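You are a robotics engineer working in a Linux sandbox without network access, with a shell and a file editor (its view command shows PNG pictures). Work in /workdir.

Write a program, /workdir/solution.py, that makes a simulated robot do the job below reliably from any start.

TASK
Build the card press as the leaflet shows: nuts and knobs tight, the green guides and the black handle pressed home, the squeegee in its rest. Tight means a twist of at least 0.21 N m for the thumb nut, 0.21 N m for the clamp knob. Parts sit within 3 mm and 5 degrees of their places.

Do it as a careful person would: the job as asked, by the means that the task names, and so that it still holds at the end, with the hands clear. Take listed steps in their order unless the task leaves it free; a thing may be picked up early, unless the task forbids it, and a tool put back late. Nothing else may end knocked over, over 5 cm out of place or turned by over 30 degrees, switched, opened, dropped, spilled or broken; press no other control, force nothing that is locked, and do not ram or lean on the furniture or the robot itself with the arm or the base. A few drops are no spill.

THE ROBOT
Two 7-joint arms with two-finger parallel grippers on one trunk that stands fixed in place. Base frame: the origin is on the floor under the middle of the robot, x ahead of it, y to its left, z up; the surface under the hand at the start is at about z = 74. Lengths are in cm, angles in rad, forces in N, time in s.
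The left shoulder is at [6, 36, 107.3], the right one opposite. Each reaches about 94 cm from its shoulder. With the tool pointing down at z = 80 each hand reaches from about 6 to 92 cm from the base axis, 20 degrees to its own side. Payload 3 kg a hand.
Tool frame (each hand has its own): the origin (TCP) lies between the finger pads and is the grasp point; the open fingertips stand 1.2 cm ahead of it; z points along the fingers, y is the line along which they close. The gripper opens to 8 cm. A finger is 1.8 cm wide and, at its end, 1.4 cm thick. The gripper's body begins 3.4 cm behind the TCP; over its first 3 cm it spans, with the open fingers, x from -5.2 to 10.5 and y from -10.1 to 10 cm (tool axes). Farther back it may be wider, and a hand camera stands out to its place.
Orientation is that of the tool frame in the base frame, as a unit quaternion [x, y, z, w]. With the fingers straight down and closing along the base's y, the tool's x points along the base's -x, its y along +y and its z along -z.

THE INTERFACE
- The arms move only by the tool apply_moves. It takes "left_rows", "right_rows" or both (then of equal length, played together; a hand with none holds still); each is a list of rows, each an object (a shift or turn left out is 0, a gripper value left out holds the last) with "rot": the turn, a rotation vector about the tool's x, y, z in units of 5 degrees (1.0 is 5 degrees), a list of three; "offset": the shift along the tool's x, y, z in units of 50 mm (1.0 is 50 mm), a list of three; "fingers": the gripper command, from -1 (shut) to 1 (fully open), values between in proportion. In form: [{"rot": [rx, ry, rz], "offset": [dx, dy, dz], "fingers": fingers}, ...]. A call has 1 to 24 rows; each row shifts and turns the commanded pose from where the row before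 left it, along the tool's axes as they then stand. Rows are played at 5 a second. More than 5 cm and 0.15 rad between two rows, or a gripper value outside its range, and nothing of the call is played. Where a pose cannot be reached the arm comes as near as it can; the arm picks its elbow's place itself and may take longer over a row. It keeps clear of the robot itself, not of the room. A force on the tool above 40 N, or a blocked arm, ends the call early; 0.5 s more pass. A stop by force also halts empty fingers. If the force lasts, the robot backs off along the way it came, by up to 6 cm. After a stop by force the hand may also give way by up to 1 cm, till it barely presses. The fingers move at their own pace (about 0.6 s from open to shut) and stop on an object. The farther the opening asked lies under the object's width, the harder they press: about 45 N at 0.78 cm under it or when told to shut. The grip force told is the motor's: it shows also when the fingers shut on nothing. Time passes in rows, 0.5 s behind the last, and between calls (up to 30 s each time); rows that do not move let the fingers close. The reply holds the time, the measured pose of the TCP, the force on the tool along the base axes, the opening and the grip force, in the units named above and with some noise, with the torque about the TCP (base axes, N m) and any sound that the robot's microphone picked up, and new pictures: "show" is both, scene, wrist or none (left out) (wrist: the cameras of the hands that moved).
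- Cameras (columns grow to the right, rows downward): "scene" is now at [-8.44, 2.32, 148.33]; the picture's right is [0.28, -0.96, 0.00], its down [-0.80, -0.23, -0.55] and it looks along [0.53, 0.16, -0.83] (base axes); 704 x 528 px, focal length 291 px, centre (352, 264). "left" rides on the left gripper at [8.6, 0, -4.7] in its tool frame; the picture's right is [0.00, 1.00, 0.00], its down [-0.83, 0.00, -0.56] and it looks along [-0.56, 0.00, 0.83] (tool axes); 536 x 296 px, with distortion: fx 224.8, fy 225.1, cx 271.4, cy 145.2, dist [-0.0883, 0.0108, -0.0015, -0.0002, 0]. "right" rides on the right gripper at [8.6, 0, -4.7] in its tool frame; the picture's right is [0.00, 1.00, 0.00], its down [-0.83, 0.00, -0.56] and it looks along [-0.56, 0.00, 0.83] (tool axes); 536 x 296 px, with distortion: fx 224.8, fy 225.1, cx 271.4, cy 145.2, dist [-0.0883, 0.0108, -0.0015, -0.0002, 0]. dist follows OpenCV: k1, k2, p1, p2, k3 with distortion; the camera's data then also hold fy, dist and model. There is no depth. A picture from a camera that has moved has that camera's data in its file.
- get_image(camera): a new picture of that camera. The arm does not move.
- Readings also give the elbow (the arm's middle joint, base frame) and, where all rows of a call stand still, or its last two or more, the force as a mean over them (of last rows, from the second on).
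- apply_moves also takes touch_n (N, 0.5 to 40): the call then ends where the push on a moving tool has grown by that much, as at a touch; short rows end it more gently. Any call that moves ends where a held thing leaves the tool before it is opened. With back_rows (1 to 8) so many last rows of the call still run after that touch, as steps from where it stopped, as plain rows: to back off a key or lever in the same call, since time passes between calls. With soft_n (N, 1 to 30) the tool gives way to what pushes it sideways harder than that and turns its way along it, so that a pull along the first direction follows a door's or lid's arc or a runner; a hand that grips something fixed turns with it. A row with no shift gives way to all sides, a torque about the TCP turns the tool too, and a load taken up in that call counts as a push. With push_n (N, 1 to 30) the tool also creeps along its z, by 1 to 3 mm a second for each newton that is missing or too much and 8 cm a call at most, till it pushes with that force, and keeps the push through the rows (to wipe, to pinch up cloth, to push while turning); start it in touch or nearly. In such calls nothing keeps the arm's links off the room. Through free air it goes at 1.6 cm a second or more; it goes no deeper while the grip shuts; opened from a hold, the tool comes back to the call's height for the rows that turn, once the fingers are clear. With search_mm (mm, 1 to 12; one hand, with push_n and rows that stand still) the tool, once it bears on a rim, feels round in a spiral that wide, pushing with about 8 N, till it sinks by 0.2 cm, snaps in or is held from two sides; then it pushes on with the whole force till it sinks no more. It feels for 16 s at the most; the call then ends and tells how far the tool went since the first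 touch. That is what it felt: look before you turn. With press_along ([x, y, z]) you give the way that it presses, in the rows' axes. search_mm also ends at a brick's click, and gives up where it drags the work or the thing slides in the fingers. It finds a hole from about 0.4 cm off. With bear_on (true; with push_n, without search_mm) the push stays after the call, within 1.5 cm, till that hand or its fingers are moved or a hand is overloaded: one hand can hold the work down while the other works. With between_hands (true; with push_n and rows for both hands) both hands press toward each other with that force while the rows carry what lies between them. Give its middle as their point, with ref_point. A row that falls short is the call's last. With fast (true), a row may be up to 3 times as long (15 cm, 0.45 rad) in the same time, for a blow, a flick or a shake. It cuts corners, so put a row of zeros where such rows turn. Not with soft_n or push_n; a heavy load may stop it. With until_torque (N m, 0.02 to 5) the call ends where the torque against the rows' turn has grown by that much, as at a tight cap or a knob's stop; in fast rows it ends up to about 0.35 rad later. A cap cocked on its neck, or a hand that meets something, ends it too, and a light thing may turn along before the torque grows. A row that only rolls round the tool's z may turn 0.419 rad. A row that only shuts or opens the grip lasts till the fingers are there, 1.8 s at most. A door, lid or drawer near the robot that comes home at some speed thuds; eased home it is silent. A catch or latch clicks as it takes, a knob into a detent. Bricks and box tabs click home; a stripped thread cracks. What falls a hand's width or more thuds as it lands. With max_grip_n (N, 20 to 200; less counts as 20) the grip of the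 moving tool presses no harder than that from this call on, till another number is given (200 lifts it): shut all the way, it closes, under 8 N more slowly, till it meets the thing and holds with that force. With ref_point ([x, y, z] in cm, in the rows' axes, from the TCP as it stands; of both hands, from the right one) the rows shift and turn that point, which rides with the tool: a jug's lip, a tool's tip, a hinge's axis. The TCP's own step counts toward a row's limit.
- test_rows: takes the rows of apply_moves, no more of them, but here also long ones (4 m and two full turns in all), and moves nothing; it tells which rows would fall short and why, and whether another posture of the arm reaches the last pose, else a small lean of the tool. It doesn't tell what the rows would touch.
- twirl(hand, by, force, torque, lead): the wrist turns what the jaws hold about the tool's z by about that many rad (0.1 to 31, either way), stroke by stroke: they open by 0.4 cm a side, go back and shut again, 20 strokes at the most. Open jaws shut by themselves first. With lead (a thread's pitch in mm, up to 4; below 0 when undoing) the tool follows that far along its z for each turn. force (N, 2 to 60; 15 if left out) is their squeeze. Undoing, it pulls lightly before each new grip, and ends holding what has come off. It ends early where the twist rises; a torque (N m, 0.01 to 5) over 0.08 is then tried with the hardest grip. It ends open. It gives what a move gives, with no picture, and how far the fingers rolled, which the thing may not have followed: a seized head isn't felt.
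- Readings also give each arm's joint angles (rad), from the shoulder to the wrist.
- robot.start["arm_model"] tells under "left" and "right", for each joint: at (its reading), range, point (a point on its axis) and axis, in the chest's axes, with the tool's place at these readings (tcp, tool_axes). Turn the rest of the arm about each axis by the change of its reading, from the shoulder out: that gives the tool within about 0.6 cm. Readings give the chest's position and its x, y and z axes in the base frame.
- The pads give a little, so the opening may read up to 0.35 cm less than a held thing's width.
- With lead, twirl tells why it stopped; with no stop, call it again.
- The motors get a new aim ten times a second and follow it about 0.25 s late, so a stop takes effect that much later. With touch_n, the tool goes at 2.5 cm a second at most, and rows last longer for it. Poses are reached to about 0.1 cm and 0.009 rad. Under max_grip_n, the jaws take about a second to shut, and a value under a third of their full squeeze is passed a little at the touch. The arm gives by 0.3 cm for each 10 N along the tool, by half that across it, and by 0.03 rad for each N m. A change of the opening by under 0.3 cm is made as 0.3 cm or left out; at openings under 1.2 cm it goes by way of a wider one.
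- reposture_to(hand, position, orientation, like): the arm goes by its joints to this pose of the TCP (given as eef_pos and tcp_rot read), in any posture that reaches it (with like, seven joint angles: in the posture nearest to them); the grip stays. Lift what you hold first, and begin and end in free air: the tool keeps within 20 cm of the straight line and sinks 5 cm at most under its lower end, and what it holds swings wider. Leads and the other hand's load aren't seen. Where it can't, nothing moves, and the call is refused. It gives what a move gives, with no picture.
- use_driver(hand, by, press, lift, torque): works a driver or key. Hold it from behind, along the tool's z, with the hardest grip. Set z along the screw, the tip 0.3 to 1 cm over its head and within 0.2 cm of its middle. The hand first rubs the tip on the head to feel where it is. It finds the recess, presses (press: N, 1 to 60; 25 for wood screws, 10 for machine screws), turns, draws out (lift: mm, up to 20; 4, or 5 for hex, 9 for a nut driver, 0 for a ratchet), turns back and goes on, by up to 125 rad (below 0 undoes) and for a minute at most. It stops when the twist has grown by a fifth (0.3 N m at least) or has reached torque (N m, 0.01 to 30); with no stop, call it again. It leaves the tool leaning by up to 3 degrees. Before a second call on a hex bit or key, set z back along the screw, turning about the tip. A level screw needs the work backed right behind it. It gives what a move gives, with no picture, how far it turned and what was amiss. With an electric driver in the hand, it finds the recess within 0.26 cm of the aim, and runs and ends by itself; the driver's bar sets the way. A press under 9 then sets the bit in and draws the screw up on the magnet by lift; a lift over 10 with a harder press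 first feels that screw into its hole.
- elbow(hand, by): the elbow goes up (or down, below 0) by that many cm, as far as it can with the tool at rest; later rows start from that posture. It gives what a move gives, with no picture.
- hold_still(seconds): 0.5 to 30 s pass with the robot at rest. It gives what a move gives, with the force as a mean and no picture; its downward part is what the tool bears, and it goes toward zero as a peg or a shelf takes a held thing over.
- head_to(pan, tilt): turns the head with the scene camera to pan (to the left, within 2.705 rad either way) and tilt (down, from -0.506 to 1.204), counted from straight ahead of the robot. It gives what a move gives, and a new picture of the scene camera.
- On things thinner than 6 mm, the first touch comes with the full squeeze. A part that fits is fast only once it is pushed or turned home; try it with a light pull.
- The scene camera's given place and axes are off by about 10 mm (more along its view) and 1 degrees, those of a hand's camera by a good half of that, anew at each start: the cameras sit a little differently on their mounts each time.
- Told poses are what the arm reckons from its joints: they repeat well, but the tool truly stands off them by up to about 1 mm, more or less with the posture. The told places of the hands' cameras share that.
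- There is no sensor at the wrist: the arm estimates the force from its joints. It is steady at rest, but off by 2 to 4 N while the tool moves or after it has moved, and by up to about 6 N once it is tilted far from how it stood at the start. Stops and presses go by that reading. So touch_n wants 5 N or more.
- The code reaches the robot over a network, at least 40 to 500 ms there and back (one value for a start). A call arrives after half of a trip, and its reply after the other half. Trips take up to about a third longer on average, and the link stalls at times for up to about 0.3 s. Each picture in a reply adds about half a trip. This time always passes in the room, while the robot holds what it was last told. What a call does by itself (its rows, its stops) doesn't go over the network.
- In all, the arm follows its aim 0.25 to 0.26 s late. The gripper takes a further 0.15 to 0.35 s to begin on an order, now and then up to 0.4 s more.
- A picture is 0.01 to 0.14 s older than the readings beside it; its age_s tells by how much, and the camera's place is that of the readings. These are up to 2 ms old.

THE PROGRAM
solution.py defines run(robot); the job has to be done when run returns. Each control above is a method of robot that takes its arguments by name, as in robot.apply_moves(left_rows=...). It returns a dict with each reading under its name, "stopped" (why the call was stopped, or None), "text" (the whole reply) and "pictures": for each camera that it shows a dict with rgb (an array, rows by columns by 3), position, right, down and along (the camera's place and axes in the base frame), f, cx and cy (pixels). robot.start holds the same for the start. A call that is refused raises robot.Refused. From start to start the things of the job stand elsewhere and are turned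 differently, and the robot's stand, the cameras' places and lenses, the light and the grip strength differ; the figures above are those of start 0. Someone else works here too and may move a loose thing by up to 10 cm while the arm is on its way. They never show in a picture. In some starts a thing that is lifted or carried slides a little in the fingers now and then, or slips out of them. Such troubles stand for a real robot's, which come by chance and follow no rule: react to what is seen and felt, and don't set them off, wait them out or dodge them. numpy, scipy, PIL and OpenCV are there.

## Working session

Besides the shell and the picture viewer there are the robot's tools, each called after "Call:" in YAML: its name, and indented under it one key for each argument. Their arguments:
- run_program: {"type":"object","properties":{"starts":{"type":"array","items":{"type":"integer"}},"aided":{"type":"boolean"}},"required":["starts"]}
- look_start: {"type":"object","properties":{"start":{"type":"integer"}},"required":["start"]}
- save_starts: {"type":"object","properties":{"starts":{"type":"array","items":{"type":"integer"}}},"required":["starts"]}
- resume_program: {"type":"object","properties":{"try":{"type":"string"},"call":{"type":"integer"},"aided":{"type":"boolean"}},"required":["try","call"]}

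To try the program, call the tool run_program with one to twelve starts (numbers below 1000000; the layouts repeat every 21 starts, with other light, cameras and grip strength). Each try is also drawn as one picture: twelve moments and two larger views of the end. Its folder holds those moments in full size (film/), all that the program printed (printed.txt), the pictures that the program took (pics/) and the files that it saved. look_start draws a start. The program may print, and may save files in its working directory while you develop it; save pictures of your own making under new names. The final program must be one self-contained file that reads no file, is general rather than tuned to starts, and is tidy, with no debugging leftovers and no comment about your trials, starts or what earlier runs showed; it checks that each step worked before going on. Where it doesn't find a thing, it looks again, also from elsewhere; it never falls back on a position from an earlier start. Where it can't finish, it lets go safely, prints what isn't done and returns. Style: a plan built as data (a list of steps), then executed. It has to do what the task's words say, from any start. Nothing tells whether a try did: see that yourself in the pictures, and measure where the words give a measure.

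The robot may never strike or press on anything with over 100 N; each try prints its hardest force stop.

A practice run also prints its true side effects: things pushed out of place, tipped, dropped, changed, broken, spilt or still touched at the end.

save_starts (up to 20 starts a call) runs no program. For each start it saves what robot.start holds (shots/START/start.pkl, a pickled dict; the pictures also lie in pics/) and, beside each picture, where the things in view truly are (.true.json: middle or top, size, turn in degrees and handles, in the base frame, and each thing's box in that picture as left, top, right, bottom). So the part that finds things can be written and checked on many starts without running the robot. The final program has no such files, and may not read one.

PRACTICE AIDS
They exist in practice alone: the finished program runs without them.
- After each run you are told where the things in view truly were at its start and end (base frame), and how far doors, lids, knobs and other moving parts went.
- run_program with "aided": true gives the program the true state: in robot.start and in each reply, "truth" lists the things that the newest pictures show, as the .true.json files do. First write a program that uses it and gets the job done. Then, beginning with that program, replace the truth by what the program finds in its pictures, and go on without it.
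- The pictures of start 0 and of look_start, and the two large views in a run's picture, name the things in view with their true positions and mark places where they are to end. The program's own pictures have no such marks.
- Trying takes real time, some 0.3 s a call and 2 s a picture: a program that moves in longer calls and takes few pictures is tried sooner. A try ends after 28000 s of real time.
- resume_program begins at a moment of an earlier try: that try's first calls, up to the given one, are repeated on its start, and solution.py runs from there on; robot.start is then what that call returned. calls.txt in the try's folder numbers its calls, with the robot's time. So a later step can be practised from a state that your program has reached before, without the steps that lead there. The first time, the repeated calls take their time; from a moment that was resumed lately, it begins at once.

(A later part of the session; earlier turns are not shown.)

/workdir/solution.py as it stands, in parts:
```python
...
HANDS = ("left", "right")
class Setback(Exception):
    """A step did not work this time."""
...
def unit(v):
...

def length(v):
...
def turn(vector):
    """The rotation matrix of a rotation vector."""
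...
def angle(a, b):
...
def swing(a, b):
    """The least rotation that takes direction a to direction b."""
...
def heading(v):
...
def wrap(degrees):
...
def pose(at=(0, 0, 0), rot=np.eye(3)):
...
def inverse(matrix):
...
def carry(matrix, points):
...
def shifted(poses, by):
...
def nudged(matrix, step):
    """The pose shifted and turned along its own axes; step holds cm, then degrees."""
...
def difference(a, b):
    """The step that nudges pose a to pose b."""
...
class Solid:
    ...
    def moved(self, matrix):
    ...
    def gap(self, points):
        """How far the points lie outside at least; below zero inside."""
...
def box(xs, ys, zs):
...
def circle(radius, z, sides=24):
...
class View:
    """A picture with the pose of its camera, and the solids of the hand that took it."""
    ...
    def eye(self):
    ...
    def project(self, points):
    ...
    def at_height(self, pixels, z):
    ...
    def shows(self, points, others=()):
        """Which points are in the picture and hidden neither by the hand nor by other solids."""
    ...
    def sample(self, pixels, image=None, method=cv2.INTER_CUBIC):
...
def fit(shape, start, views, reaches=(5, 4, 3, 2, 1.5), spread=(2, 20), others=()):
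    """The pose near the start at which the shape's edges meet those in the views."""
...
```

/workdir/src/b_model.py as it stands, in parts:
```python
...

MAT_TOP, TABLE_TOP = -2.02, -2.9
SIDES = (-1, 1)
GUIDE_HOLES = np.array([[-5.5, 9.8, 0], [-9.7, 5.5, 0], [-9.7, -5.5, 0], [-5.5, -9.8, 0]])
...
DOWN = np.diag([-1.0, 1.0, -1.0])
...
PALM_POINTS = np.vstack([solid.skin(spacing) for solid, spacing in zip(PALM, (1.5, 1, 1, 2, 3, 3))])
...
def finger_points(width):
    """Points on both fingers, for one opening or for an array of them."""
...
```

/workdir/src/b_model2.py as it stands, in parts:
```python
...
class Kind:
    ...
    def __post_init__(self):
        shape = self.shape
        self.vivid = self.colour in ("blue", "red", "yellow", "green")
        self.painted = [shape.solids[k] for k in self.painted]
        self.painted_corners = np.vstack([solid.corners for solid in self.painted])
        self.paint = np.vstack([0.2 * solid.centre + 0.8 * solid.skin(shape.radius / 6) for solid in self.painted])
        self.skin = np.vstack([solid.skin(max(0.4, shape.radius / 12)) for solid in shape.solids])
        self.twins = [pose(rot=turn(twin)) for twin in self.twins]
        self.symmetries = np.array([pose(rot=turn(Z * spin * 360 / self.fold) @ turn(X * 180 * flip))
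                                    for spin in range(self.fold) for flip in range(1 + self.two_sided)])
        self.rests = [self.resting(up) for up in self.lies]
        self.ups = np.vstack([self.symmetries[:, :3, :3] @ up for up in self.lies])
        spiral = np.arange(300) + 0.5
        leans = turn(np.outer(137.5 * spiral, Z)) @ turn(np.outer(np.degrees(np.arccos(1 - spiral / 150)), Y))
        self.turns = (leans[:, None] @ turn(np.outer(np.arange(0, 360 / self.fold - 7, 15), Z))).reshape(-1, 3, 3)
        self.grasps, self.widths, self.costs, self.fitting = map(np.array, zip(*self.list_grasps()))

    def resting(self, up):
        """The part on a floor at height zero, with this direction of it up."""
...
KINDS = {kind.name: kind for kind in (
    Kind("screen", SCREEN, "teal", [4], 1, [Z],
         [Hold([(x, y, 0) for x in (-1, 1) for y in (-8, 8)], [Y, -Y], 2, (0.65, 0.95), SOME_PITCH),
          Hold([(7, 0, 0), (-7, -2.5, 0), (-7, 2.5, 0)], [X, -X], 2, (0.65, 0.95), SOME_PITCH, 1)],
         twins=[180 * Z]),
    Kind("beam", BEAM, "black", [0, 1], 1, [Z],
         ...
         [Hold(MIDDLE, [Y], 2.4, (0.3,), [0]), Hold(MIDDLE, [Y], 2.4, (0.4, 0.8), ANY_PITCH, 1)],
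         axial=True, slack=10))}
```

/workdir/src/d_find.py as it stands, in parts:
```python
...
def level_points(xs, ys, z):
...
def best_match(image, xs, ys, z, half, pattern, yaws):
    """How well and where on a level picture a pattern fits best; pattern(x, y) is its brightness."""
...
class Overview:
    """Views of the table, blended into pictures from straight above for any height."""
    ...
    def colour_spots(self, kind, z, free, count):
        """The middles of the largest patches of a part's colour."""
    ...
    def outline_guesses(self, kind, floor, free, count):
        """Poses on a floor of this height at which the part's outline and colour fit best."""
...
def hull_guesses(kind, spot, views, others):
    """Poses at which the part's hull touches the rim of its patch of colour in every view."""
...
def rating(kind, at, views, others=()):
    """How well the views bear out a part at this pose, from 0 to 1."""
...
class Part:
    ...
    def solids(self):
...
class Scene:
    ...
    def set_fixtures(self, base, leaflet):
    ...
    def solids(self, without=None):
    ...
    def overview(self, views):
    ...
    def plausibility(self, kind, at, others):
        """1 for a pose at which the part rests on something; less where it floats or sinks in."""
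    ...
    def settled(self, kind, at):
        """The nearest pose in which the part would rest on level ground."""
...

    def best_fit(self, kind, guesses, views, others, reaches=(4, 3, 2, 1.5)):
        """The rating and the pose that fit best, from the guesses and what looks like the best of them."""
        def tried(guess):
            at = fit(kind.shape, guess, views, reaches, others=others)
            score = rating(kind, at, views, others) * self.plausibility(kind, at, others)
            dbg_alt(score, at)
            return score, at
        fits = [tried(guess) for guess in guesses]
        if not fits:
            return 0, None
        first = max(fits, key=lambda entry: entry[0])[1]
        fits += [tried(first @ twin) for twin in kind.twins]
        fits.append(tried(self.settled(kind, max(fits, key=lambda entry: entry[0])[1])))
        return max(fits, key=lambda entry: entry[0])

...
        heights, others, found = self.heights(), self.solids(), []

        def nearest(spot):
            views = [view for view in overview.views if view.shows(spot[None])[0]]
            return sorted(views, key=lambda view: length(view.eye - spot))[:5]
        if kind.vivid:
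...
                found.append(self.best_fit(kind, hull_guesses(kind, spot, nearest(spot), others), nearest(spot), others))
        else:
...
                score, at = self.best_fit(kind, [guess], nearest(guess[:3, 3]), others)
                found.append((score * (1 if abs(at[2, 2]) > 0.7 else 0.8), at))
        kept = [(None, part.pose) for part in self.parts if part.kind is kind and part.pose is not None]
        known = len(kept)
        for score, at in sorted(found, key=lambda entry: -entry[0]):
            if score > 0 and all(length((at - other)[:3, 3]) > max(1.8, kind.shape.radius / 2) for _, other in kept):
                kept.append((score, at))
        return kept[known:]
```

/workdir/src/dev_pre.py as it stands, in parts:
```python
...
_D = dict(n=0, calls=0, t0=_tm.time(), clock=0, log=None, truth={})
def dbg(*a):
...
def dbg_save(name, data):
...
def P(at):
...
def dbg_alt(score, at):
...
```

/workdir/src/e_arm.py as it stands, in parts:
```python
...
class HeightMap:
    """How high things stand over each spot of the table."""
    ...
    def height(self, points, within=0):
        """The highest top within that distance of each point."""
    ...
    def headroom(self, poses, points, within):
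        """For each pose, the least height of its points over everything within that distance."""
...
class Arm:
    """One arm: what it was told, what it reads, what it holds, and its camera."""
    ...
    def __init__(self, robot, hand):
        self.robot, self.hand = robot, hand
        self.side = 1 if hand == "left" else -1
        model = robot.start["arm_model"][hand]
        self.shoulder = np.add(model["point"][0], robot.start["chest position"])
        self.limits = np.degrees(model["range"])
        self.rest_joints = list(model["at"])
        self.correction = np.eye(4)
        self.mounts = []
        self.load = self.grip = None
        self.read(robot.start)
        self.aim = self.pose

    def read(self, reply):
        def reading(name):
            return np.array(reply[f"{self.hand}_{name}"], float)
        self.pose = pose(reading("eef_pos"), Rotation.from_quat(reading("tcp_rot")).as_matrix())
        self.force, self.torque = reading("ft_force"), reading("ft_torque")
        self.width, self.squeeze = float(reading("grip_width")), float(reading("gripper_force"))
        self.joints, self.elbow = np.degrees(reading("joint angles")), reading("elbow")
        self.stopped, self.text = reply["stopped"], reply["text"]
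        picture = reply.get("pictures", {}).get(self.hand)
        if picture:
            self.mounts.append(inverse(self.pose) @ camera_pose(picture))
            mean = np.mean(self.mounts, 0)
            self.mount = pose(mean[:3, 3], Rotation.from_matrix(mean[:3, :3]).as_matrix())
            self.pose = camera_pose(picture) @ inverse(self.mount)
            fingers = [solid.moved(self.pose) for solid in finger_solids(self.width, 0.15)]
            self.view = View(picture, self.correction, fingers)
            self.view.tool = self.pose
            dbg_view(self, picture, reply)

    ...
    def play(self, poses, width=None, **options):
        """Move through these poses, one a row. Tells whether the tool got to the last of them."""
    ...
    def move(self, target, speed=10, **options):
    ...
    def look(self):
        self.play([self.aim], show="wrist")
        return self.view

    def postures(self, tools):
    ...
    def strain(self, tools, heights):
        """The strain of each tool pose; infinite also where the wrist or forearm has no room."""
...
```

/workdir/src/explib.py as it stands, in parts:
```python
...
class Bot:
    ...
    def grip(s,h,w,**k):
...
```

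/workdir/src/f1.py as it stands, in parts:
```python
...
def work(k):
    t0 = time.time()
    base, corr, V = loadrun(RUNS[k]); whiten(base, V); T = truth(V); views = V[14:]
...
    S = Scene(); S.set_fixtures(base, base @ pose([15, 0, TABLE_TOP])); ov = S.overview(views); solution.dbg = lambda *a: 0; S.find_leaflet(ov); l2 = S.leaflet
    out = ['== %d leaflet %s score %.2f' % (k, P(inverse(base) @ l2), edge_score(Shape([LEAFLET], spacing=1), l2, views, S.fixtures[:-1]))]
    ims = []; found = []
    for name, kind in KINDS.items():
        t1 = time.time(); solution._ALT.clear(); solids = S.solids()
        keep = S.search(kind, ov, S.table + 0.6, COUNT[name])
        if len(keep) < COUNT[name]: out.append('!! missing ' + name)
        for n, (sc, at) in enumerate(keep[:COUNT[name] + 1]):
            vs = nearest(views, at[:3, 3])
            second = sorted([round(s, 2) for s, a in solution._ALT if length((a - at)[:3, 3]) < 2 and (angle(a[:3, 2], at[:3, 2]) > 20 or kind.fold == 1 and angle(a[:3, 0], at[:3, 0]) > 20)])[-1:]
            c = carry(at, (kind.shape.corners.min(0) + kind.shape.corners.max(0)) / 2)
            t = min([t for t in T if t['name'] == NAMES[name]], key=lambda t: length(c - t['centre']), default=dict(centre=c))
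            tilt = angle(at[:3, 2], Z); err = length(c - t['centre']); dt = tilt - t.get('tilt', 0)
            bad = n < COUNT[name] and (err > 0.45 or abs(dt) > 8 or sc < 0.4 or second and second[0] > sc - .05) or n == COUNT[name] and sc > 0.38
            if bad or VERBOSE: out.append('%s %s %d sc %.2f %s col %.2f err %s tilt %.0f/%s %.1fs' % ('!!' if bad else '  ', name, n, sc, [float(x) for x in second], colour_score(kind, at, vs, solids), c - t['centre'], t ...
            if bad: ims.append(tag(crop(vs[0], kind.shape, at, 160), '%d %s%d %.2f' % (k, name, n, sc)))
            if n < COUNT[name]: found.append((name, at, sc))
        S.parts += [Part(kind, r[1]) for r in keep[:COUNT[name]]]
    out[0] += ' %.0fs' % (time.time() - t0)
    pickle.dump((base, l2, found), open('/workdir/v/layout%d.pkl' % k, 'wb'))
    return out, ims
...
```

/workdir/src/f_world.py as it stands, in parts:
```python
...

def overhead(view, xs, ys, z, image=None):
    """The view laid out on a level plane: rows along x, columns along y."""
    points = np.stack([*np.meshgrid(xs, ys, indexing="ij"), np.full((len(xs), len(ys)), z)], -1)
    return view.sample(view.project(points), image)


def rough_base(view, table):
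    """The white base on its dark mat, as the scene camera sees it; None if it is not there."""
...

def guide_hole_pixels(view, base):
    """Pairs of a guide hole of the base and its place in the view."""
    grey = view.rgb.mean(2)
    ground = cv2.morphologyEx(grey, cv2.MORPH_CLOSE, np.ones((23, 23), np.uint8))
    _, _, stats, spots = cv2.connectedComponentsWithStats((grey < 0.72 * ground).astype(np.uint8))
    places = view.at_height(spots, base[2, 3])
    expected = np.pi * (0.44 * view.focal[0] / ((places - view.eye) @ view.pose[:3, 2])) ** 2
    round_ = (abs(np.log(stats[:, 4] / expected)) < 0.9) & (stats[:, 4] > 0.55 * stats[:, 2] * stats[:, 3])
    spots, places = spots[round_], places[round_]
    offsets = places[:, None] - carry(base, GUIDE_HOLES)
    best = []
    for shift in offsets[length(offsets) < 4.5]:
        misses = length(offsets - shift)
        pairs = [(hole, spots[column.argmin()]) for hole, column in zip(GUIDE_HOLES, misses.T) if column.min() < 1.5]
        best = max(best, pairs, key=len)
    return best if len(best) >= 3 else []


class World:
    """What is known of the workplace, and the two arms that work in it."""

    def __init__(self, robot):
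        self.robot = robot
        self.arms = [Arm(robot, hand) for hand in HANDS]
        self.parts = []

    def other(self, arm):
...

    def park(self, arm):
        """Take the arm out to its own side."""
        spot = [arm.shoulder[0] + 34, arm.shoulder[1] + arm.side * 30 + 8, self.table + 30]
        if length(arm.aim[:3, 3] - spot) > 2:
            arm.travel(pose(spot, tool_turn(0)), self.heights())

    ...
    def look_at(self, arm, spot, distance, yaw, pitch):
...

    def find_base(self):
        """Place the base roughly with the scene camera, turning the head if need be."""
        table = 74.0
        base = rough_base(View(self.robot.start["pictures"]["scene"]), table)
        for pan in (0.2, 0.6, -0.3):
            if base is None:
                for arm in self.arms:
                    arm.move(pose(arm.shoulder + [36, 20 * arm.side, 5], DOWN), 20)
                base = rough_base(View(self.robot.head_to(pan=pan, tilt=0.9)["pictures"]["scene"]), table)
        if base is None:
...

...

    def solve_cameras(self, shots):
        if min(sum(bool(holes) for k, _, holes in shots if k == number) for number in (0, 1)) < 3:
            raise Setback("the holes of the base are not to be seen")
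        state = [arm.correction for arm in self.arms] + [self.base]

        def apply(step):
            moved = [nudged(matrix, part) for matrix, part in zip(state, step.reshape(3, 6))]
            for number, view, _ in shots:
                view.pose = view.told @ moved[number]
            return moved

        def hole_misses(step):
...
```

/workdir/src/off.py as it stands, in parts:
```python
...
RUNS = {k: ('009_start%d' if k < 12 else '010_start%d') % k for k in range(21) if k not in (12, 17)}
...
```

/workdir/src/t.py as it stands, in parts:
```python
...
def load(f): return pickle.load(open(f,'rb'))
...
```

```bash
cd /workdir/src; python3 - <<'EOF'
s=open('b_model2.py').read()
s=s.replace('''        self.twins = [pose(rot=turn(twin)) for twin in self.twins]
''','''        self.middle = (shape.corners.min(0) + shape.corners.max(0)) / 2
        self.twins = [pose(self.middle, turn(twin)) @ pose(-self.middle) for twin in self.twins]
''').replace("         axial=True, slack=10))}","         twins=[180 * X], axial=True, slack=10))}")
open('b_model2.py','w').write(s)
s=open('d_find.py').read()
a=s.index("    def best_fit"); b=s.index("    def search")
s=s[:a]+'''    def best_fit(self, kind, guesses, views, others):
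        """The rating and the pose that fit best, from the guesses and what looks like the best of them."""
        fits = []

        def attempt(guess, reaches=(4, 3, 2, 1.5)):
            at = fit(kind.shape, guess, views, reaches, others=others)
            usual = kind.vivid or at[2, 2] > 0.7 or kind.two_sided and at[2, 2] < -0.7
            score = rating(kind, at, views, others) * self.plausibility(kind, at, others)
            fits.append((score * (1 if usual else 0.8), at))
            dbg_alt(*fits[-1])
            fits.sort(key=lambda entry: -entry[0])
        for guess in guesses:
            attempt(guess)
        if not fits or fits[0][0] < 0.08:
            return 0, None
        for twin in [fits[0][1] @ twin for twin in kind.twins]:
            attempt(twin)
        attempt(self.settled(kind, fits[0][1]))
        attempt(self.settled(kind, fits[0][1]), (10, 7, 5, 3, 2, 1.5))
        return fits[0]

'''+s[b:]
s=s.replace('''                score, at = self.best_fit(kind, [guess], nearest(guess[:3, 3]), others)
                found.append((score * (1 if abs(at[2, 2]) > 0.7 else 0.8), at))
''','''                found.append(self.best_fit(kind, [guess], nearest(guess[:3, 3]), others))
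''')
open('d_find.py','w').write(s)

s=open('e_arm.py').read()
s=s.replace("        self.correction = np.eye(4)\n","        self.correction, self.white = np.eye(4), np.full(3, 180.0)\n").replace("View(picture, self.correction, fingers)","View(picture, self.correction, fingers, self.white)")
s=s.replace("            self.view.tool = self.pose\n","")
s=s.replace('''        self.play([self.aim], show="wrist")
        return self.view
''','''        """A picture taken at rest in free air, where the readings also tell how the aim has drifted."""
        self.play([self.aim], show="wrist")
        self.aim = nudged(self.aim, difference(self.aim, self.pose) * np.repeat([0.5, 0.15], 3))
        return self.view
''')
open('e_arm.py','w').write(s)

s=open('f_world.py').read()
a=s.index("def overhead"); b=s.index("def guide_hole_pixels")
s=s[:a]+'''def rough_base(view):
    """The white base on its dark mat, as the scene camera sees it; None if it is not there."""
    xs, ys, z = np.arange(15, 105, 0.5), np.arange(-60, 90, 0.5), TABLE_HEIGHT - TABLE_TOP
    light = np.log(view.sample(view.project(level_points(xs, ys, z))).min(-1).clip(5))
    match, base = best_match(light, xs, ys, z, (17, 20), lambda x, y: (abs(x) < 14.5) & (abs(y) < 13.5), range(-30, 31, 3))
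    dbg('rough base', match, P(base))
    return base if match > 0.55 else None


'''+s[b:]
s=s.replace("def guide_hole_pixels(view, base):\n    \"\"\"Pairs of a guide hole of the base and its place in the view.","def guide_hole_pixels(view, base, doubt):\n    \"\"\"Pairs of a guide hole and its place in the view, for a base that may be off by that many cm.").replace("length(offsets) < 4.5","length(offsets) < doubt")
a=s.index("class World:"); b=s.index("    def park")
s=s[:a]+'''class Workplace(Scene):
    """The scene, and the two arms that move in it and look at it."""

    def __init__(self, robot):
        super().__init__()
        self.robot = robot
        self.arms = [Arm(robot, hand) for hand in HANDS]

    def other(self, arm):
        return self.arms[arm is self.arms[0]]

'''+s[b:]
a=s.index("    def find_base"); b=s.index("    def solve_cameras")
s=s[:a]+'''    def nearer_arm(self, spot):
        return min(self.arms, key=lambda arm: length(arm.shoulder - spot))

    def find_base(self):
        """Place the base roughly with the scene camera, then by its holes with a hand camera."""
        picture = self.robot.start["pictures"]["scene"]
        for pan in (0.2, 0.6, -0.3, 0.2):
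            base = rough_base(View(picture))
            if base is not None:
                self.set_fixtures(base, base @ pose([11, 0, TABLE_TOP]))
                view = self.look_at(self.arms[0], carry(base, [-6, 0, 0]), 28, 0, 10)
                holes = guide_hole_pixels(view, base, 12)
                if holes:
                    base = shifted(base, np.mean([view.at_height(pixel, base[2, 3])[0] - carry(base, hole)
                                                  for hole, pixel in holes], 0))
                    return self.set_fixtures(base, base @ pose([16, 0, TABLE_TOP]))
            for arm in self.arms:
                arm.move(pose(arm.shoulder + [36, 20 * arm.side, 5], DOWN), 20)
            picture = self.robot.head_to(pan=pan, tilt=0.9)["pictures"]["scene"]
        raise Setback("the base of the press is not to be seen")

    def calibrate(self):
        """Look at the base from several sides and then at the whole table; solve for the base's pose,
        and for how each camera sits and what it sees as white. Gives the views of the table."""
        shots, face = [], level_points(np.arange(-9, 7), np.arange(-11, 12), 0).reshape(-1, 3)
        for arm in self.arms:
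            whites = []
            for yaw, pitch, distance, x in ((0, 0, 27, -3), (-40, 10, 21, -6), (0, 30, 22, -5), (40, -20, 20, -7),
                                            (80, 30, 20, -6), (130, 0, 21, -6)):
                view = self.look_at(arm, carry(self.base, [x, 0, 0]), distance, -arm.side * yaw, pitch)
                shots.append((arm, view, guide_hole_pixels(view, self.base, 4.5)))
                points = carry(self.base, face)
                whites.extend(view.sample(view.project(points)[None])[0][view.shows(points)])
            arm.white = np.median(whites, 0)
        if any(sum(bool(holes) for taker, _, holes in shots if taker is arm) < 3 for arm in self.arms):
            raise Setback("the holes of the base are not to be seen")
        self.solve_cameras(shots)
        survey = self.survey()
        self.solve_cameras(shots + [(arm, view, guide_hole_pixels(view, self.base, 0.6)) for arm, view in survey])
        return [view for _, view in survey]

    def survey(self, shift=0):
        """Views from above of the whole table, each with the arm that took it."""
        shots = []
        for arm, columns in zip(self.arms[::-1], ((-10, -26, -42), (42, 26, 10))):
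            for number, y in enumerate(columns):
                for x in (-14, 2, 18)[::1 - 2 * (number % 2)]:
                    spot = carry(self.base, [x + shift, y + arm.side * shift, MAT_TOP])
                    shots.append((arm, self.look_at(arm, spot, 27, 0, 20)))
        return shots

'''+s[b:]
s=s.replace('''        if min(sum(bool(holes) for k, _, holes in shots if k == number) for number in (0, 1)) < 3:
            raise Setback("the holes of the base are not to be seen")
''','').replace('''            for number, view, _ in shots:
                view.pose = view.told @ moved[number]''','''            for arm, view, _ in shots:
                view.pose = view.told @ moved[self.arms.index(arm)]''')
s+='''
    def take_stock(self, overview, floors, least=0.2):
        """Look in an overview for all loose parts whose places are not known."""
        for kind in KINDS.values():
            missing = [part for part in self.parts if part.kind is kind and part.pose is None
                       and all(arm.load is not part for arm in self.arms)]
            if missing:
                for part, (score, at) in zip(missing, self.search(kind, overview, floors, len(missing))):
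                    dbg('found', kind.name, score, P(at))
                    if score > least:
                        part.pose = at

    def find(self, part):
        """Look for a lost part around where it was last, then all over the table, then from elsewhere."""
        floors = self.table + np.array([0.6, -TABLE_TOP, 1.8 - TABLE_TOP])
        if part.pose is None and part.last_seen is not None:
            spot = np.r_[part.last_seen[:2], floors[1]]
            arm = self.nearer_arm(spot)
            views = [self.look_at(arm, spot + [x, y, 0], 24, 0, 20) for x, y in ((-7, -7), (-7, 7), (7, 7), (7, -7))]
            self.take_stock(Overview(views, spot - 22, spot + 22), floors, 0.25 if part.kind.vivid else 0.42)
            part.last_seen = None
        for shift in (4, -4):
            if part.pose is None:
                self.take_stock(self.overview([view for _, view in self.survey(shift)]), floors)
        if part.pose is None:
            raise Setback(f"a {part.kind.name} is not to be seen")

    def measure(self, part, views):
        """Fit a part anew to close views. If the newest does not show it there, its place is unknown again."""
        kind, others = part.kind, self.solids(part)
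        guesses = [part.pose] + (hull_guesses(kind, part.pose[:3, 3], views, others) if kind.vivid else [])
        score, at = self.best_fit(kind, guesses, views, others)
        dbg_measure(self, part, score, at, views, others)
        if score < 0.25 or rating(kind, at, views[-1:], others) < 0.5 * score:
            part.pose, part.last_seen = None, part.pose[:3, 3]
            raise Setback(f"the {kind.name} is not where it was")
        part.pose = at

    def inspect(self, arm, part, yaw):
        """Measure a part from two sides of this yaw of the tool. Gives the views."""
        spot = carry(part.pose, part.kind.middle)
        yaws = sorted((yaw - 50, yaw + 50), key=lambda turned: abs(wrap(turned - heading(-arm.aim[:3, 0]))))
        views = [self.look_at(arm, spot, 11 + part.kind.shape.radius, turned, 0) for turned in yaws]
        self.measure(part, views)
        return views
'''
open('f_world.py','w').write(s)
s=open('b_model.py').read()
s=s.replace("MAT_TOP, TABLE_TOP = -2.02, -2.9\n","TABLE_HEIGHT = 74.0\nMAT_TOP, TABLE_TOP = -2.02, -2.9\n")
open('b_model.py','w').write(s)
s=open('d_find.py').read()
s=s.replace('''    def search(self, kind, overview, floor, count):
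        """Ratings and poses of the likeliest parts of a kind that lie on a floor of this height."""''','''    def search(self, kind, overview, floors, count):
        """Ratings and poses of the likeliest new parts of a kind that lie on floors of these heights."""''')
a=s.index("        if kind.vivid:\n            for spot in overview"); b=s.index("        kept = [(None")
s=s[:a]+'''        for floor in floors:
            if kind.vivid:
                for spot in overview.colour_spots(kind, floor + 1, lambda spots: self.fixtures[-1].gap(spots) > 0, count + 5):
                    views = nearest(spot)
                    found.append(self.best_fit(kind, hull_guesses(kind, spot, views, others), views, others))
            else:
                for guess in overview.outline_guesses(kind, floor, lambda tops: heights.height(tops) < tops[..., 2] + 0.5, count + 2):
                    found.append(self.best_fit(kind, [guess], nearest(guess[:3, 3]), others))
'''+s[b:]
open('d_find.py','w').write(s)
s=open('f1.py').read().replace("S.table + 0.6,","[S.table + 0.6],"); open('f1.py','w').write(s)
EOF
cat > g_plan.py <<'EOF'


# ---------------------------------------------------------------- choosing grasps

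STEEPEST = 58
REGRASP = 12


def tilt(tools):
    return angle(tools[..., :3, 2], -Z)


def way_up(tools):
    """The direction nearest to straight up that keeps a part between the fingers."""
    return unit(Z - tools[..., :3, 1] * tools[..., 2:3, 1])


def room_cost(tools, widths, heights):
    """How cramped the hand is at each pose around a part of that width; infinite without room."""
    widths = np.broadcast_to(widths, len(tools))
    cost = np.where(tilt(tools) < STEEPEST, (tilt(tools) / 25) ** 2 + tilt(tools) / 25, np.inf)
    checks = [(0, 0.7, 0.15, 0.07, np.inf), (0, None, 0.45, 0.25, np.inf), (0, 0, 0, 0.07, np.inf),
              (1.5, 0.7, 0.15, 0.07, np.inf), (0, 1.4, 0.45, 0.07, 1.5), (0, None, 1.5, 0.6, 1.5)]
    for lift, opening, within, needed, penalty in checks:
        left = np.flatnonzero(cost < np.inf)
        points = PALM_POINTS if opening is None else finger_points(widths[left] + opening)
        room = heights.headroom(shifted(tools[left], lift * way_up(tools[left])), points, within)
        cost[left[room < needed]] += penalty
    return cost


def pose_cost(arms, tools, widths, heights):
    """For each arm, the cost of working at each tool pose and of coming down to it."""
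    room = room_cost(tools, widths, heights)
    free = np.flatnonzero(room < np.inf)
    costs = np.tile(room, (len(arms), 1))
    for arm, cost in zip(arms, costs):
        cost[free] += np.maximum(arm.strain(tools[free], heights), arm.strain(shifted(tools[free], 5 * Z), heights))
    return costs


def grasp_costs(arms, kind, at, heights, allowed=np.s_[:]):
    """By arm and grasp, for a part at this pose: the least cost, and the tool pose that has it."""
    tools = kind.tools(at)
    costs = np.full((len(arms), *tools.shape[:2]), np.inf)
    widths = np.repeat(kind.widths[allowed], tools.shape[1])
    costs[:, allowed] = pose_cost(arms, tools[allowed].reshape(-1, 4, 4), widths, heights).reshape(len(arms), -1, tools.shape[1])
    return costs.min(2), tools[np.arange(len(tools)), costs.argmin(2)]


LEVEL = HeightMap([box((5, 65), (-30, 30), (0, 1))])
LEVEL_SPOT = np.array([35, 0, 1])


def release(kind, grip, width, up):
    """The cost and the tool pose for letting go of a held part on a floor at the origin, so that it
    comes to lie with this direction of it up."""
    ups = kind.symmetries[:, :3, :3] @ unit(up) @ grip[:3, :3].T
    up = ups[ups[:, 2].argmin()]
    lean = angle(up, -Z)
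    if lean > STEEPEST + kind.slack:
        return np.inf, None
    slacks = np.linspace(0, min(lean, kind.slack), 3)
    tools = np.array([pose(rot=DOWN @ turn(unit(np.cross(up, -Z)) * (lean - slack))) for slack in slacks])
    tools[:, 2, 3] = -(tools[:, 2, :3] @ carry(grip, kind.shape.corners).T).min(1)
    costs = room_cost(shifted(tools, LEVEL_SPOT), width, LEVEL) + slacks / 4
    return costs.min(), tools[costs.argmin()]


class Handling:
    """The ways to bring a kind of part to its goal: in one grasp, or by setting it down in between
    to turn it over or to change hands."""

    def __init__(self, scene, kind, goal, heights):
        self.scene, self.arms, self.kind, self.goal = scene, scene.arms, kind, goal
        self.direct = grasp_costs(self.arms, kind, goal, heights, kind.fitting)[0]
        arrive = np.array([[release(kind, inverse(grasp), width, up)[0]
                            for grasp, width in zip(kind.grasps, kind.widths)] for up in kind.lies])
        self.leave = []
        for rest in kind.rests:
            tools = kind.tools(shifted(rest, LEVEL_SPOT))
            upright = tools[np.arange(len(tools)), tilt(tools).argmin(1)]
            self.leave.append(room_cost(upright, kind.widths, LEVEL))
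        self.onward = self.direct + kind.costs
        for _ in kind.lies:
            self.from_rest = np.array([(leave + self.onward).min() for leave in self.leave])
            self.onward = np.minimum(self.direct, REGRASP + (arrive + self.from_rest[:, None]).min(0)) + kind.costs

    def first_grasp(self, at, heights):
        """The cost, the arm, the tool pose and the width of the best grasp of a part at this pose."""
        costs, tools = grasp_costs(self.arms, self.kind, at, heights, self.onward.min(0) < np.inf)
        costs += self.onward
        arm, grasp = np.unravel_index(costs.argmin(), costs.shape)
        dbg_plan(self, arm, grasp, costs, tools, at)
        return costs.min(), self.arms[arm], tools[arm, grasp], self.kind.widths[grasp]

    def goal_tool(self, arm):
        """The best tool pose that puts the held part at its goal; None if this grip will not do."""
        if self.kind.axial and angle(arm.grip[:3, 2], -Z) > 8:
            return None
        spins = np.array([pose(rot=turn(Z * spin)) for spin in range(0, 360, 10)])
        tools = self.goal @ (spins if self.kind.axial else self.kind.symmetries) @ inverse(arm.grip)
        costs = pose_cost([arm], shifted(tools, 0.1 * Z), arm.width, self.scene.heights())[0]
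        return tools[costs.argmin()] if costs.min() < np.inf else None

    def free_spots(self, heights):
        """Some level spots with room around them, spread over the mat and the base."""
        scene, radius = self.scene, self.kind.shape.radius
        grid = carry(scene.base, level_points(np.arange(-10, 13, 2), np.arange(-40, 41, 2), 0).reshape(-1, 3))
        disc = np.vstack([circle(r, 0, 36) for r in np.linspace(0, radius + 2, 20)])
        tops = heights.height(grid[:, None] + disc, 0.45)
        grid[:, 2] = tops.max(1)
        holes = length(grid[:, None] - carry(scene.base, GUIDE_HOLES)).min(1)
        grid = grid[(np.ptp(tops, axis=1) < 0.1) & (holes > 3.5) & (grid[:, 2] < scene.ground.height(grid) + 0.1)]
        crowding = np.maximum(0, heights.height(grid[:, None] + 2.2 * disc) - grid[:, 2:]).mean(1)
        spots = []
        for spot in grid[np.argsort(crowding + abs(grid[:, 1]) / 200)]:
            if all(length(spot - other) > 7 for other in spots):
                spots.append(spot)
        return spots[:16]

    def resting_place(self, arm):
        """Where to set the held part down so that a better grasp can follow: the tool pose."""
        kind, heights = self.kind, self.scene.heights()
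        places = np.array([pose(spot, turn(Z * yaw)) for spot in self.free_spots(heights) for yaw in range(0, 360, 30)])
        options = []
        for up, leave, onward in zip(kind.lies, self.leave, self.from_rest):
            cost, tool = release(kind, arm.grip, arm.width, up)
            if cost < np.inf and len(places):
                options.append((cost + min(onward, 99), tool, up, leave))
        for _, tool, up, leave in sorted(options, key=lambda option: option[0]):
            costs = pose_cost([arm], places @ tool, arm.width, heights)[0]
            held = tool @ arm.grip
            ups = kind.symmetries[:, :3, :3] @ up @ held[:3, :3].T
            lying = pose(kind.resting(up)[:3, 3] + held[:3, 3] * [1, 1, 0], swing(ups[ups[:, 2].argmax()], Z) @ held[:3, :3])
            likely = np.argsort(leave + self.onward.min(0))[:4]
            tried = [number for number in np.argsort(costs)[:60] if costs[number] < np.inf]
            totals = [costs[number] + min(99, (grasp_costs(self.arms, kind, places[number] @ lying, heights, likely)[0]
                                               + self.onward).min()) for number in tried]
            if tried:
                dbg('rest', up, min(totals), P(places[tried[np.argmin(totals)]] @ lying))
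                return places[tried[np.argmin(totals)]] @ tool
        raise Setback(f"there is no room to set the {kind.name} down")
EOF
cat >> dev_pre.py <<'EOF'
def dbg_plan(h, arm, grasp, costs, tools, at):
    g = h.kind.grasps[grasp]
    dbg('plan', h.kind.name, P(at), '->', HANDS[arm], 'cost %.1f direct %.1f' % (costs.min(), h.direct[arm, grasp]), 'grasp', g[:3, 3], 'off %.0f w %.1f' % (angle(g[:3, 2], -Z), h.kind.widths[grasp]), 'tooltilt %.0f yaw %.0f' % (tilt(tools[arm, grasp]), heading(-tools[arm, grasp][:3, 0])))
_FITS = []
def dbg_fit(label, kind, at, views, score):
    if at is not None:
        _FITS.append((label, kind.name, at, [v.n for v in views], score, _D['calls'])); dbg_save('fits', _FITS)
def dbg_measure(w, part, score, at, views, others):
    dbg_fit('measure', part.kind, at if at is not None else part.pose, views, score)
    if at is None: return dbg('measure', part.kind.name, 'nothing')
    dbg('measure', part.kind.name, score, np.array([rating(part.kind, at, [v], others) for v in views]), P(at), 'moved', (at - part.pose)[:3, 3], 'mid', carry(at, part.kind.middle))
EOF
./build.sh x_data.py
cat > p1.py <<'EOF'
from off import *
import solution, time
GOALS = dict(block=[pose([10.5, s * 10.5, .97]) for s in (1, -1)], beam=[pose([9.2, 0, 1.0])], cover=[pose([10.5, s * 10.5, 2.39]) for s in (1, -1)], nut=[pose([12.6, s * 10.5, 3.83]) for s in (1, -1)],
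  guide=[pose(h + [0, 0, .2]) for h in GUIDE_HOLES], screen=[pose([-.9, 0, 1.2])], bar=[pose([7.9, 0, 2.44], turn(Z * 90))], knob=[pose([7.9, s * 5.5, 4.08]) for s in (1, -1)], handle=[pose([-7.9, 0, 4])], squeegee=[pose([-12.5, 0, 3.7])])
class Fake:
    def __init__(s, k): s.start = pickle.load(open('/workdir/shots/%d/start.pkl' % k, 'rb'))
def work(k):
    t0 = time.time(); out = []
    if not VERBOSE: solution.dbg = lambda *a: 0
    base, leaf, found = pickle.load(open('/workdir/v/layout%d.pkl' % k, 'rb'))
    w = Workplace(Fake(k)); w.set_fixtures(base, leaf); w.parts = [Part(KINDS[n], a) for n, a, _ in found]
    for p in w.parts:
        s = w.settled(p.kind, p.pose)
        if angle(s[:3, 2], p.pose[:3, 2]) < 4 and p.kind.name != 'squeegee': p.pose = s
    for name, goals in GOALS.items():
        for goal in goals:
            kind = KINDS[name]; H = Handling(w, kind, base @ goal, w.heights())
            part = min([p for p in w.parts if p.kind is kind and not p.seated], key=lambda p: H.first_grasp(p.pose, w.heights(p))[0]); txt = ''
            for n in range(5):
                cost, arm, tool, width = H.first_grasp(part.pose, w.heights(part))
                if cost == np.inf: txt += '!!NOGRASP(%s d%.0f)' % (P(inverse(base) @ part.pose), H.direct.min()); break
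                txt += '%s%.0f' % (arm.hand[0].upper(), tilt(tool)); arm.grip = inverse(tool) @ part.pose; arm.width = width; part.pose = None
                if H.goal_tool(arm) is not None: break
                try: t = H.resting_place(arm)
                except Setback: txt += '!!NOREST'; break
                txt += '>%.0f,' % tilt(t); part.pose = w.settled(kind, t @ arm.grip)
            else: txt += '!!LOOP'
            part.pose = base @ goal; part.seated = True; out.append(name[:2] + ':' + txt)
    return '%d (%.0fs) ' % (k, time.time() - t0) + ' '.join(out)
if __name__ == '__main__':
    VERBOSE = len(sys.argv) == 2
    from multiprocessing import Pool
    for o in Pool(2).imap(work, list(map(int, sys.argv[1:])) or list(RUNS)): print(o)
EOF
export OMP_NUM_THREADS=1 OPENBLAS_NUM_THREADS=1; python3 f1.py | grep -v leaflet | cut -c1-100; python3 p1.py
```

```text
!! squeegee 0 sc 0.50 [] col 0.99 err [ 0.1   0.07 -0.57] tilt 1/0 2.0s
!! guide 3 sc 0.38 [0.19] col 0.94 err [ 0.08 -0.02  0.05] tilt 96/96 0.9s
!! squeegee 1 sc 0.48 [] col 0.95 err [  0.02 -58.68   1.93] tilt 7/0 2.0s
!! guide 3 sc 0.33 [0.17] col 0.88 err [-0.07 -0.03  0.13] tilt 119/114 1.0s
!! squeegee 1 sc 0.47 [] col 0.94 err [  0.01 -58.18   1.57] tilt 5/0 2.1s
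!! nut 1 sc 0.47 [0.4] col 0.80 err [-0.15  0.    0.54] tilt 169/15 0.5s
!! guide 3 sc 0.30 [0.2] col 0.95 err [ 0.05  0.1  -0.24] tilt 121/114 1.0s
!! guide 3 sc 0.21 [0.13] col 0.70 err [ 0.02  0.01 -0.02] tilt 99/114 1.0s
!! screen 0 sc 0.41 [0.12] col 0.74 err [ 1.18  1.58 -0.1 ] tilt 0/0 2.6s
!! bar 1 sc 0.42 [] col 0.65 err [ 0.01 -6.    0.08] tilt 2/0 1.4s
!! squeegee 1 sc 0.39 [] col 0.95 err [  2.84 -52.03   1.78] tilt 8/0 2.0s
!! block 0 sc 0.56 [0.51] col 0.94 err [ 0.02 -0.05 -0.06] tilt 2/0 0.9s
!! cover 2 sc 0.39 [0.29] col 0.95 err [ 1.84 10.18  1.29] tilt 117/0 2.0s
!! squeegee 1 sc 0.42 [] col 0.84 err [  0.17 -62.47   1.46] tilt 1/0 2.0s
!! squeegee 0 sc 0.52 [] col 0.94 err [-0.11 -0.64  0.95] tilt 13/0 2.0s
!! bar 1 sc 0.44 [] col 0.72 err [0.01 5.03 0.05] tilt 1/0 1.4s
!! squeegee 1 sc 0.42 [] col 0.86 err [  0.05 -62.29   1.53] tilt 2/0 2.0s
0 (7s) bl:L0 bl:R1 be:!!NOGRASP([-5.91 29.01 -1.02] tilt 0.0/172 yaw 0.0 d0) co:L0 co:L10 nu:L0 nu:L0 gu:!!NOGRASP([-16.95 -45.44  -1.64] tilt 114.0/-136 yaw 43.7 d0) gu:!!NOGRASP([-18.9  -37.61  -1.81] tilt 48.0/16 yaw 15.8 d0) gu:!!NOGRASP([-18.21   0.52  -1.43] tilt 114.0/-44 yaw 136.4 d0) gu:!!NOGRASP([ 18.46 -28.64  -1.64] tilt 114.0/153 yaw -27.4 d0) sc:L0 ba:L0 kn:L0 kn:L0 ha:L0 sq:L1
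1 (7s) bl:L0 bl:L0 be:L0 co:L0 co:R0 nu:L0 nu:L0 gu:!!NOGRASP([-14.75 -44.99  -1.64] tilt 114.0/147 yaw -32.6 d0) gu:!!NOGRASP([-13.78 -40.53  -0.89] tilt 114.0/135 yaw -44.6 d0) gu:!!NOGRASP([ -7.07 -31.13  -0.76] tilt 114.0/52 yaw -128.3 d0) gu:!!NOGRASP([-15.72 -21.64  -0.65] tilt 95.8/12 yaw -152.5 d0) sc:L0 ba:R0 kn:L19 kn:R30>46,R30>46,L0 ha:R0 sq:L1
2 (6s) bl:L0 bl:L0 be:!!NOGRASP([-6.01 29.01 -1.02] tilt 0.0/150 yaw 0.1 d0) co:L0 co:R0 nu:L0 nu:L0 gu:!!NOGRASP([-11.45 -49.34  -1.64] tilt 114.0/-44 yaw 136.3 d0) gu:!!NOGRASP([ -9.91 -44.34  -1.64] tilt 114.0/172 yaw 25.7 d0) gu:!!NOGRASP([ -4.63 -44.99  -1.64] tilt 114.0/130 yaw -49.8 d0) gu:!!NOGRASP([ -8.5  -24.41  -0.76] tilt 114.0/-1 yaw 178.7 d0) sc:L0 ba:L0 kn:R0 kn:L0 ha:L0 sq:R11
3 (7s) bl:L0 bl:L0 be:!!NOGRASP([-5.76 28.97 -1.02] tilt 0.0/-91 yaw -0.1 d0) co:L0 co:R0 nu:L0 nu:L45 gu:!!NOGRASP([ 23.39 -44.6   -1.64] tilt 114.0/100 yaw -80.0 d0) gu:!!NOGRASP([ 18.76 -25.51  -1.64] tilt 114.0/-25 yaw 155.5 d0) gu:!!NOGRASP([-11.18 -42.22  -0.76] tilt 114.0/148 yaw -31.7 d0) gu:!!NOGRASP([  7.42 -17.55  -0.76] tilt 114.0/-136 yaw 44.1 d0) sc:L0 ba:R0 kn:R0 kn:R0 ha:L0 sq:L1
4 (7s) bl:L0 bl:L0 be:!!NOGRASP([-7.71 34.09 -1.02] tilt 0.0/-70 yaw -176.4 d0) co:L0 co:R0 nu:L0 nu:L0 gu:!!NOGRASP([ 19.91 -41.56  -1.64] tilt 114.0/168 yaw -11.9 d0) gu:!!NOGRASP([  3.62 -34.18  -0.76] tilt 114.0/93 yaw -86.5 d0) gu:!!NOGRASP([-15.76 -25.3   -0.68] tilt 101.0/1 yaw -167.7 d0) gu:!!NOGRASP([-19.05   1.61  -1.49] tilt 119.0/-4 yaw 170.3 d0) sc:L0 ba:L5 kn:L0 kn:R0>0,L0 ha:L0 sq:L1
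5 (8s) bl:L0 bl:L4 be:!!NOGRASP([-5.93 29.02 -1.02] tilt 0.0/-105 yaw 0.0 d0) co:L0 co:L0 nu:L0 nu:R50>26,L0 gu:!!NOGRASP([-18.47  -9.52  -1.64] tilt 114.0/-99 yaw 80.5 d0) gu:!!NOGRASP([ -5.49 -46.34  -1.64] tilt 114.0/113 yaw -67.1 d0) gu:!!NOGRASP([-18.37 -39.23  -1.43] tilt 114.0/-20 yaw 160.3 d0) gu:!!NOGRASP([-14.84 -37.56  -0.67] tilt 114.0/148 yaw -31.7 d0) sc:L0 ba:R0 kn:L0 kn:L23>30,L0 ha:R0 sq:L0
6 (8s) bl:L0 bl:!!NOGRASP([ -2.32 -45.34  -1.93] tilt 0.0/-117 yaw -170.2 d0) be:!!NOGRASP([-5.99 29.01 -1.02] tilt 0.0/-118 yaw 0.0 d0) co:L0 co:L12 nu:L0 nu:R30>43,L50>26,R0 gu:L1 gu:!!NOGRASP([-18.43 -15.69  -1.81] tilt 48.0/55 yaw 55.2 d0) gu:!!NOGRASP([-14.92 -33.01  -0.76] tilt 114.0/167 yaw -12.9 d0) gu:!!NOGRASP([  5.04 -27.86  -0.94] tilt 121.1/38 yaw -153.0 d0) sc:L0 ba:R6 kn:L0 kn:R30>46,L0 ha:R0 sq:L20
7 (7s) bl:L0 bl:R30 be:!!NOGRASP([-5.78 29.01 -1.02] tilt 0.0/-85 yaw -0.1 d0) co:L0 co:R15 nu:L0 nu:L0 gu:!!NOGRASP([-18.95 -28.1   -1.64] tilt 114.0/-14 yaw 166.2 d0) gu:!!NOGRASP([ -9.15 -27.58  -0.75] tilt 84.2/-163 yaw -123.2 d0) gu:!!NOGRASP([-15.83 -19.32  -0.76] tilt 114.0/-83 yaw 96.5 d0) gu:!!NOGRASP([  2.62 -46.45  -1.82] tilt 98.9/-47 yaw 125.9 d0) sc:L0 ba:L0 kn:L0 kn:R0 ha:L0 sq:L2
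8 (11s) bl:L0 bl:!!NOGRASP([ 22.29 -33.11  -1.93] tilt 0.0/-88 yaw -18.7 d0) be:L20 co:L10 co:L11 nu:L0 nu:R0>0,L0 gu:!!NOGRASP([-12.9  -47.69  -1.64] tilt 114.0/-159 yaw 21.3 d0) gu:!!NOGRASP([ -7.46 -34.87  -0.76] tilt 114.0/-179 yaw 0.9 d0) gu:!!NOGRASP([  1.01 -27.63  -0.76] tilt 114.0/96 yaw -83.9 d0) gu:!!NOGRASP([ -6.16 -18.05  -0.76] tilt 114.0/-62 yaw 117.7 d0) sc:L0 ba:R10>10,L0 kn:R0>0,L0 kn:R0>0,L0 ha:R0>0,L0 sq:L1
9 (7s) bl:L0 bl:R10 be:!!NOGRASP([-5.89 28.99 -1.02] tilt 0.0/-108 yaw -0.1 d0) co:L0 co:R0 nu:L0 nu:R0 gu:!!NOGRASP([-18.4  -23.48  -1.64] tilt 114.0/-19 yaw 160.9 d0) gu:!!NOGRASP([ 18.91 -17.86  -1.81] tilt 48.0/-164 yaw -164.1 d0) gu:!!NOGRASP([-11.71 -48.03  -1.64] tilt 114.0/-87 yaw 92.8 d0) gu:!!NOGRASP([-18.19 -37.51  -1.59] tilt 86.3/-28 yaw -70.0 d0) sc:L0 ba:R0 kn:L0 kn:L0 ha:R0 sq:L10
10 (7s) bl:L0 bl:R0 be:!!NOGRASP([-5.7  28.93 -1.02] tilt 0.0/-76 yaw -0.1 d0) co:L0 co:L0 nu:L0 nu:L50 gu:!!NOGRASP([ 19.21 -37.28  -1.81] tilt 48.0/-168 yaw 169.8 d0) gu:!!NOGRASP([-19.16 -32.    -1.64] tilt 114.0/40 yaw -139.6 d0) gu:!!NOGRASP([  7.15 -20.51  -0.76] tilt 114.0/-81 yaw 99.4 d0) gu:!!NOGRASP([  4.88 -27.43  -0.76] tilt 114.0/-95 yaw 84.6 d0) sc:L0 ba:R0 kn:L0 kn:L0 ha:R0 sq:L10
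11 (8s) bl:L0 bl:L0 be:!!NOGRASP([-5.94 29.   -1.02] tilt 0.0/68 yaw 0.0 d0) co:L0 co:R0 nu:L0 nu:L14 gu:!!NOGRASP([  3.76 -46.39  -1.64] tilt 114.0/122 yaw -58.5 d0) gu:!!NOGRASP([-10.99 -44.7   -1.64] tilt 114.0/4 yaw -175.9 d0) gu:!!NOGRASP([ -4.77 -37.59  -0.76] tilt 114.0/-20 yaw 160.0 d0) gu:!!NOGRASP([-15.4  -19.32  -0.76] tilt 114.0/-56 yaw 124.1 d0) sc:L0 ba:L0 kn:L0 kn:R30>46,R30>46,L0 ha:L0 sq:L1
13 (7s) bl:L0 bl:R15 be:L0 co:L0 co:L0 nu:L0 nu:R0 gu:!!NOGRASP([-17.85 -39.61  -1.43] tilt 114.0/-56 yaw 123.6 d0) gu:!!NOGRASP([  2.57 -32.99  -0.76] tilt 114.0/-82 yaw 98.2 d0) gu:!!NOGRASP([  2.41 -37.81  -0.76] tilt 114.0/173 yaw -7.4 d0) gu:!!NOGRASP([ -6.1  -22.82  -0.76] tilt 114.0/-11 yaw 169.2 d0) sc:L0 ba:L0 kn:L0 kn:L0 ha:L0 sq:L13
14 (7s) bl:L0 bl:L0 be:!!NOGRASP([-5.89 28.99 -1.02] tilt 0.0/-73 yaw -0.0 d0) co:L0 co:L0 nu:L0 nu:R13 gu:!!NOGRASP([ -8.31 -46.04  -1.64] tilt 114.0/57 yaw -122.6 d1) gu:!!NOGRASP([  5.06 -45.01  -1.64] tilt 114.0/43 yaw -137.1 d0) gu:!!NOGRASP([-18.63 -26.46  -1.64] tilt 114.0/26 yaw -154.3 d0) gu:!!NOGRASP([-18.39 -21.94  -1.56] tilt 86.6/-7 yaw 27.9 d0) sc:L0 ba:L0 kn:L0 kn:L10 ha:L0 sq:L19
15 (6s) bl:L0 bl:L0 be:L0 co:L12 co:R0 nu:L0 nu:!!NOGRASP([-15.08 -24.94  -1.01] tilt 0.0/-118 yaw -155.0 d0) gu:!!NOGRASP([ -2.63 -48.86  -1.64] tilt 114.0/-58 yaw 121.9 d0) gu:!!NOGRASP([-18.91 -47.8   -1.64] tilt 114.0/41 yaw -139.1 d0) gu:!!NOGRASP([-18.01 -17.96  -1.64] tilt 114.0/54 yaw -93.1 d0) gu:!!NOGRASP([ -5.1  -29.    -0.76] tilt 114.0/127 yaw -19.7 d0) sc:L0 ba:L0 kn:L0 kn:L0 ha:R0 sq:L1
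16 (7s) bl:L0 bl:R0 be:!!NOGRASP([-5.89 28.98 -1.02] tilt 0.0/-95 yaw -0.1 d0) co:L10 co:R0 nu:L0 nu:R0 gu:!!NOGRASP([ -3.78 -48.04  -1.64] tilt 114.0/-99 yaw 80.8 d0) gu:!!NOGRASP([-18.29 -34.69  -1.81] tilt 48.0/-20 yaw -20.4 d0) gu:!!NOGRASP([  3.27 -46.29  -1.64] tilt 114.0/54 yaw -126.3 d0) gu:!!NOGRASP([-18.32   9.98  -1.43] tilt 114.0/-34 yaw 145.6 d0) sc:L0 ba:R0 kn:L0 kn:R0 ha:L0 sq:L1
18 (8s) bl:L0 bl:L50>33,L0 be:!!NOGRASP([-5.91 29.02 -1.02] tilt 0.0/171 yaw -0.1 d0) co:L0 co:R16 nu:L0 nu:L0 gu:!!NOGRASP([-18.67 -11.99  -1.64] tilt 114.0/-152 yaw 27.7 d0) gu:!!NOGRASP([-13.09 -46.03  -1.64] tilt 114.0/-10 yaw 170.1 d0) gu:!!NOGRASP([ -5.54 -29.02  -0.76] tilt 114.0/122 yaw -57.8 d0) gu:!!NOGRASP([  5.34 -34.14  -0.76] tilt 114.0/170 yaw -10.0 d0) sc:L0 ba:R0>0,L0 kn:R0>0,L0 kn:R10>10,L0 ha:L0 sq:L1
19 (8s) bl:L0 bl:L0 be:!!NOGRASP([-5.89 29.02 -1.02] tilt 0.0/-88 yaw -0.0 d0) co:L9 co:L4 nu:L0 nu:R10>0,L0 gu:!!NOGRASP([-18.63 -40.14  -1.64] tilt 114.0/-74 yaw 106.0 d0) gu:!!NOGRASP([ -8.19 -34.98  -0.76] tilt 114.0/104 yaw -76.0 d0) gu:!!NOGRASP([  5.22 -38.4   -0.76] tilt 114.0/161 yaw -19.4 d0) gu:!!NOGRASP([-15.81 -18.34  -0.14] tilt 114.0/-3 yaw 177.5 d0) sc:L0 ba:L6 kn:L9 kn:L10 ha:L0 sq:L1
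20 (8s) bl:L0 bl:L0 be:L20!!NOREST co:L0 co:R4 nu:L0 nu:L0 gu:!!NOGRASP([ -7.78 -50.45  -1.64] tilt 114.0/-106 yaw 107.1 d0) gu:!!NOGRASP([-18.5  -27.58  -1.64] tilt 114.0/-102 yaw 77.9 d0) gu:!!NOGRASP([-15.31 -36.98  -0.76] tilt 114.0/93 yaw -86.6 d0) gu:!!NOGRASP([-13.   -17.6   -0.62] tilt 114.0/97 yaw -83.4 d0) sc:L0 ba:L10 kn:L0 kn:R25>20,L0 ha:L0 sq:L1
```

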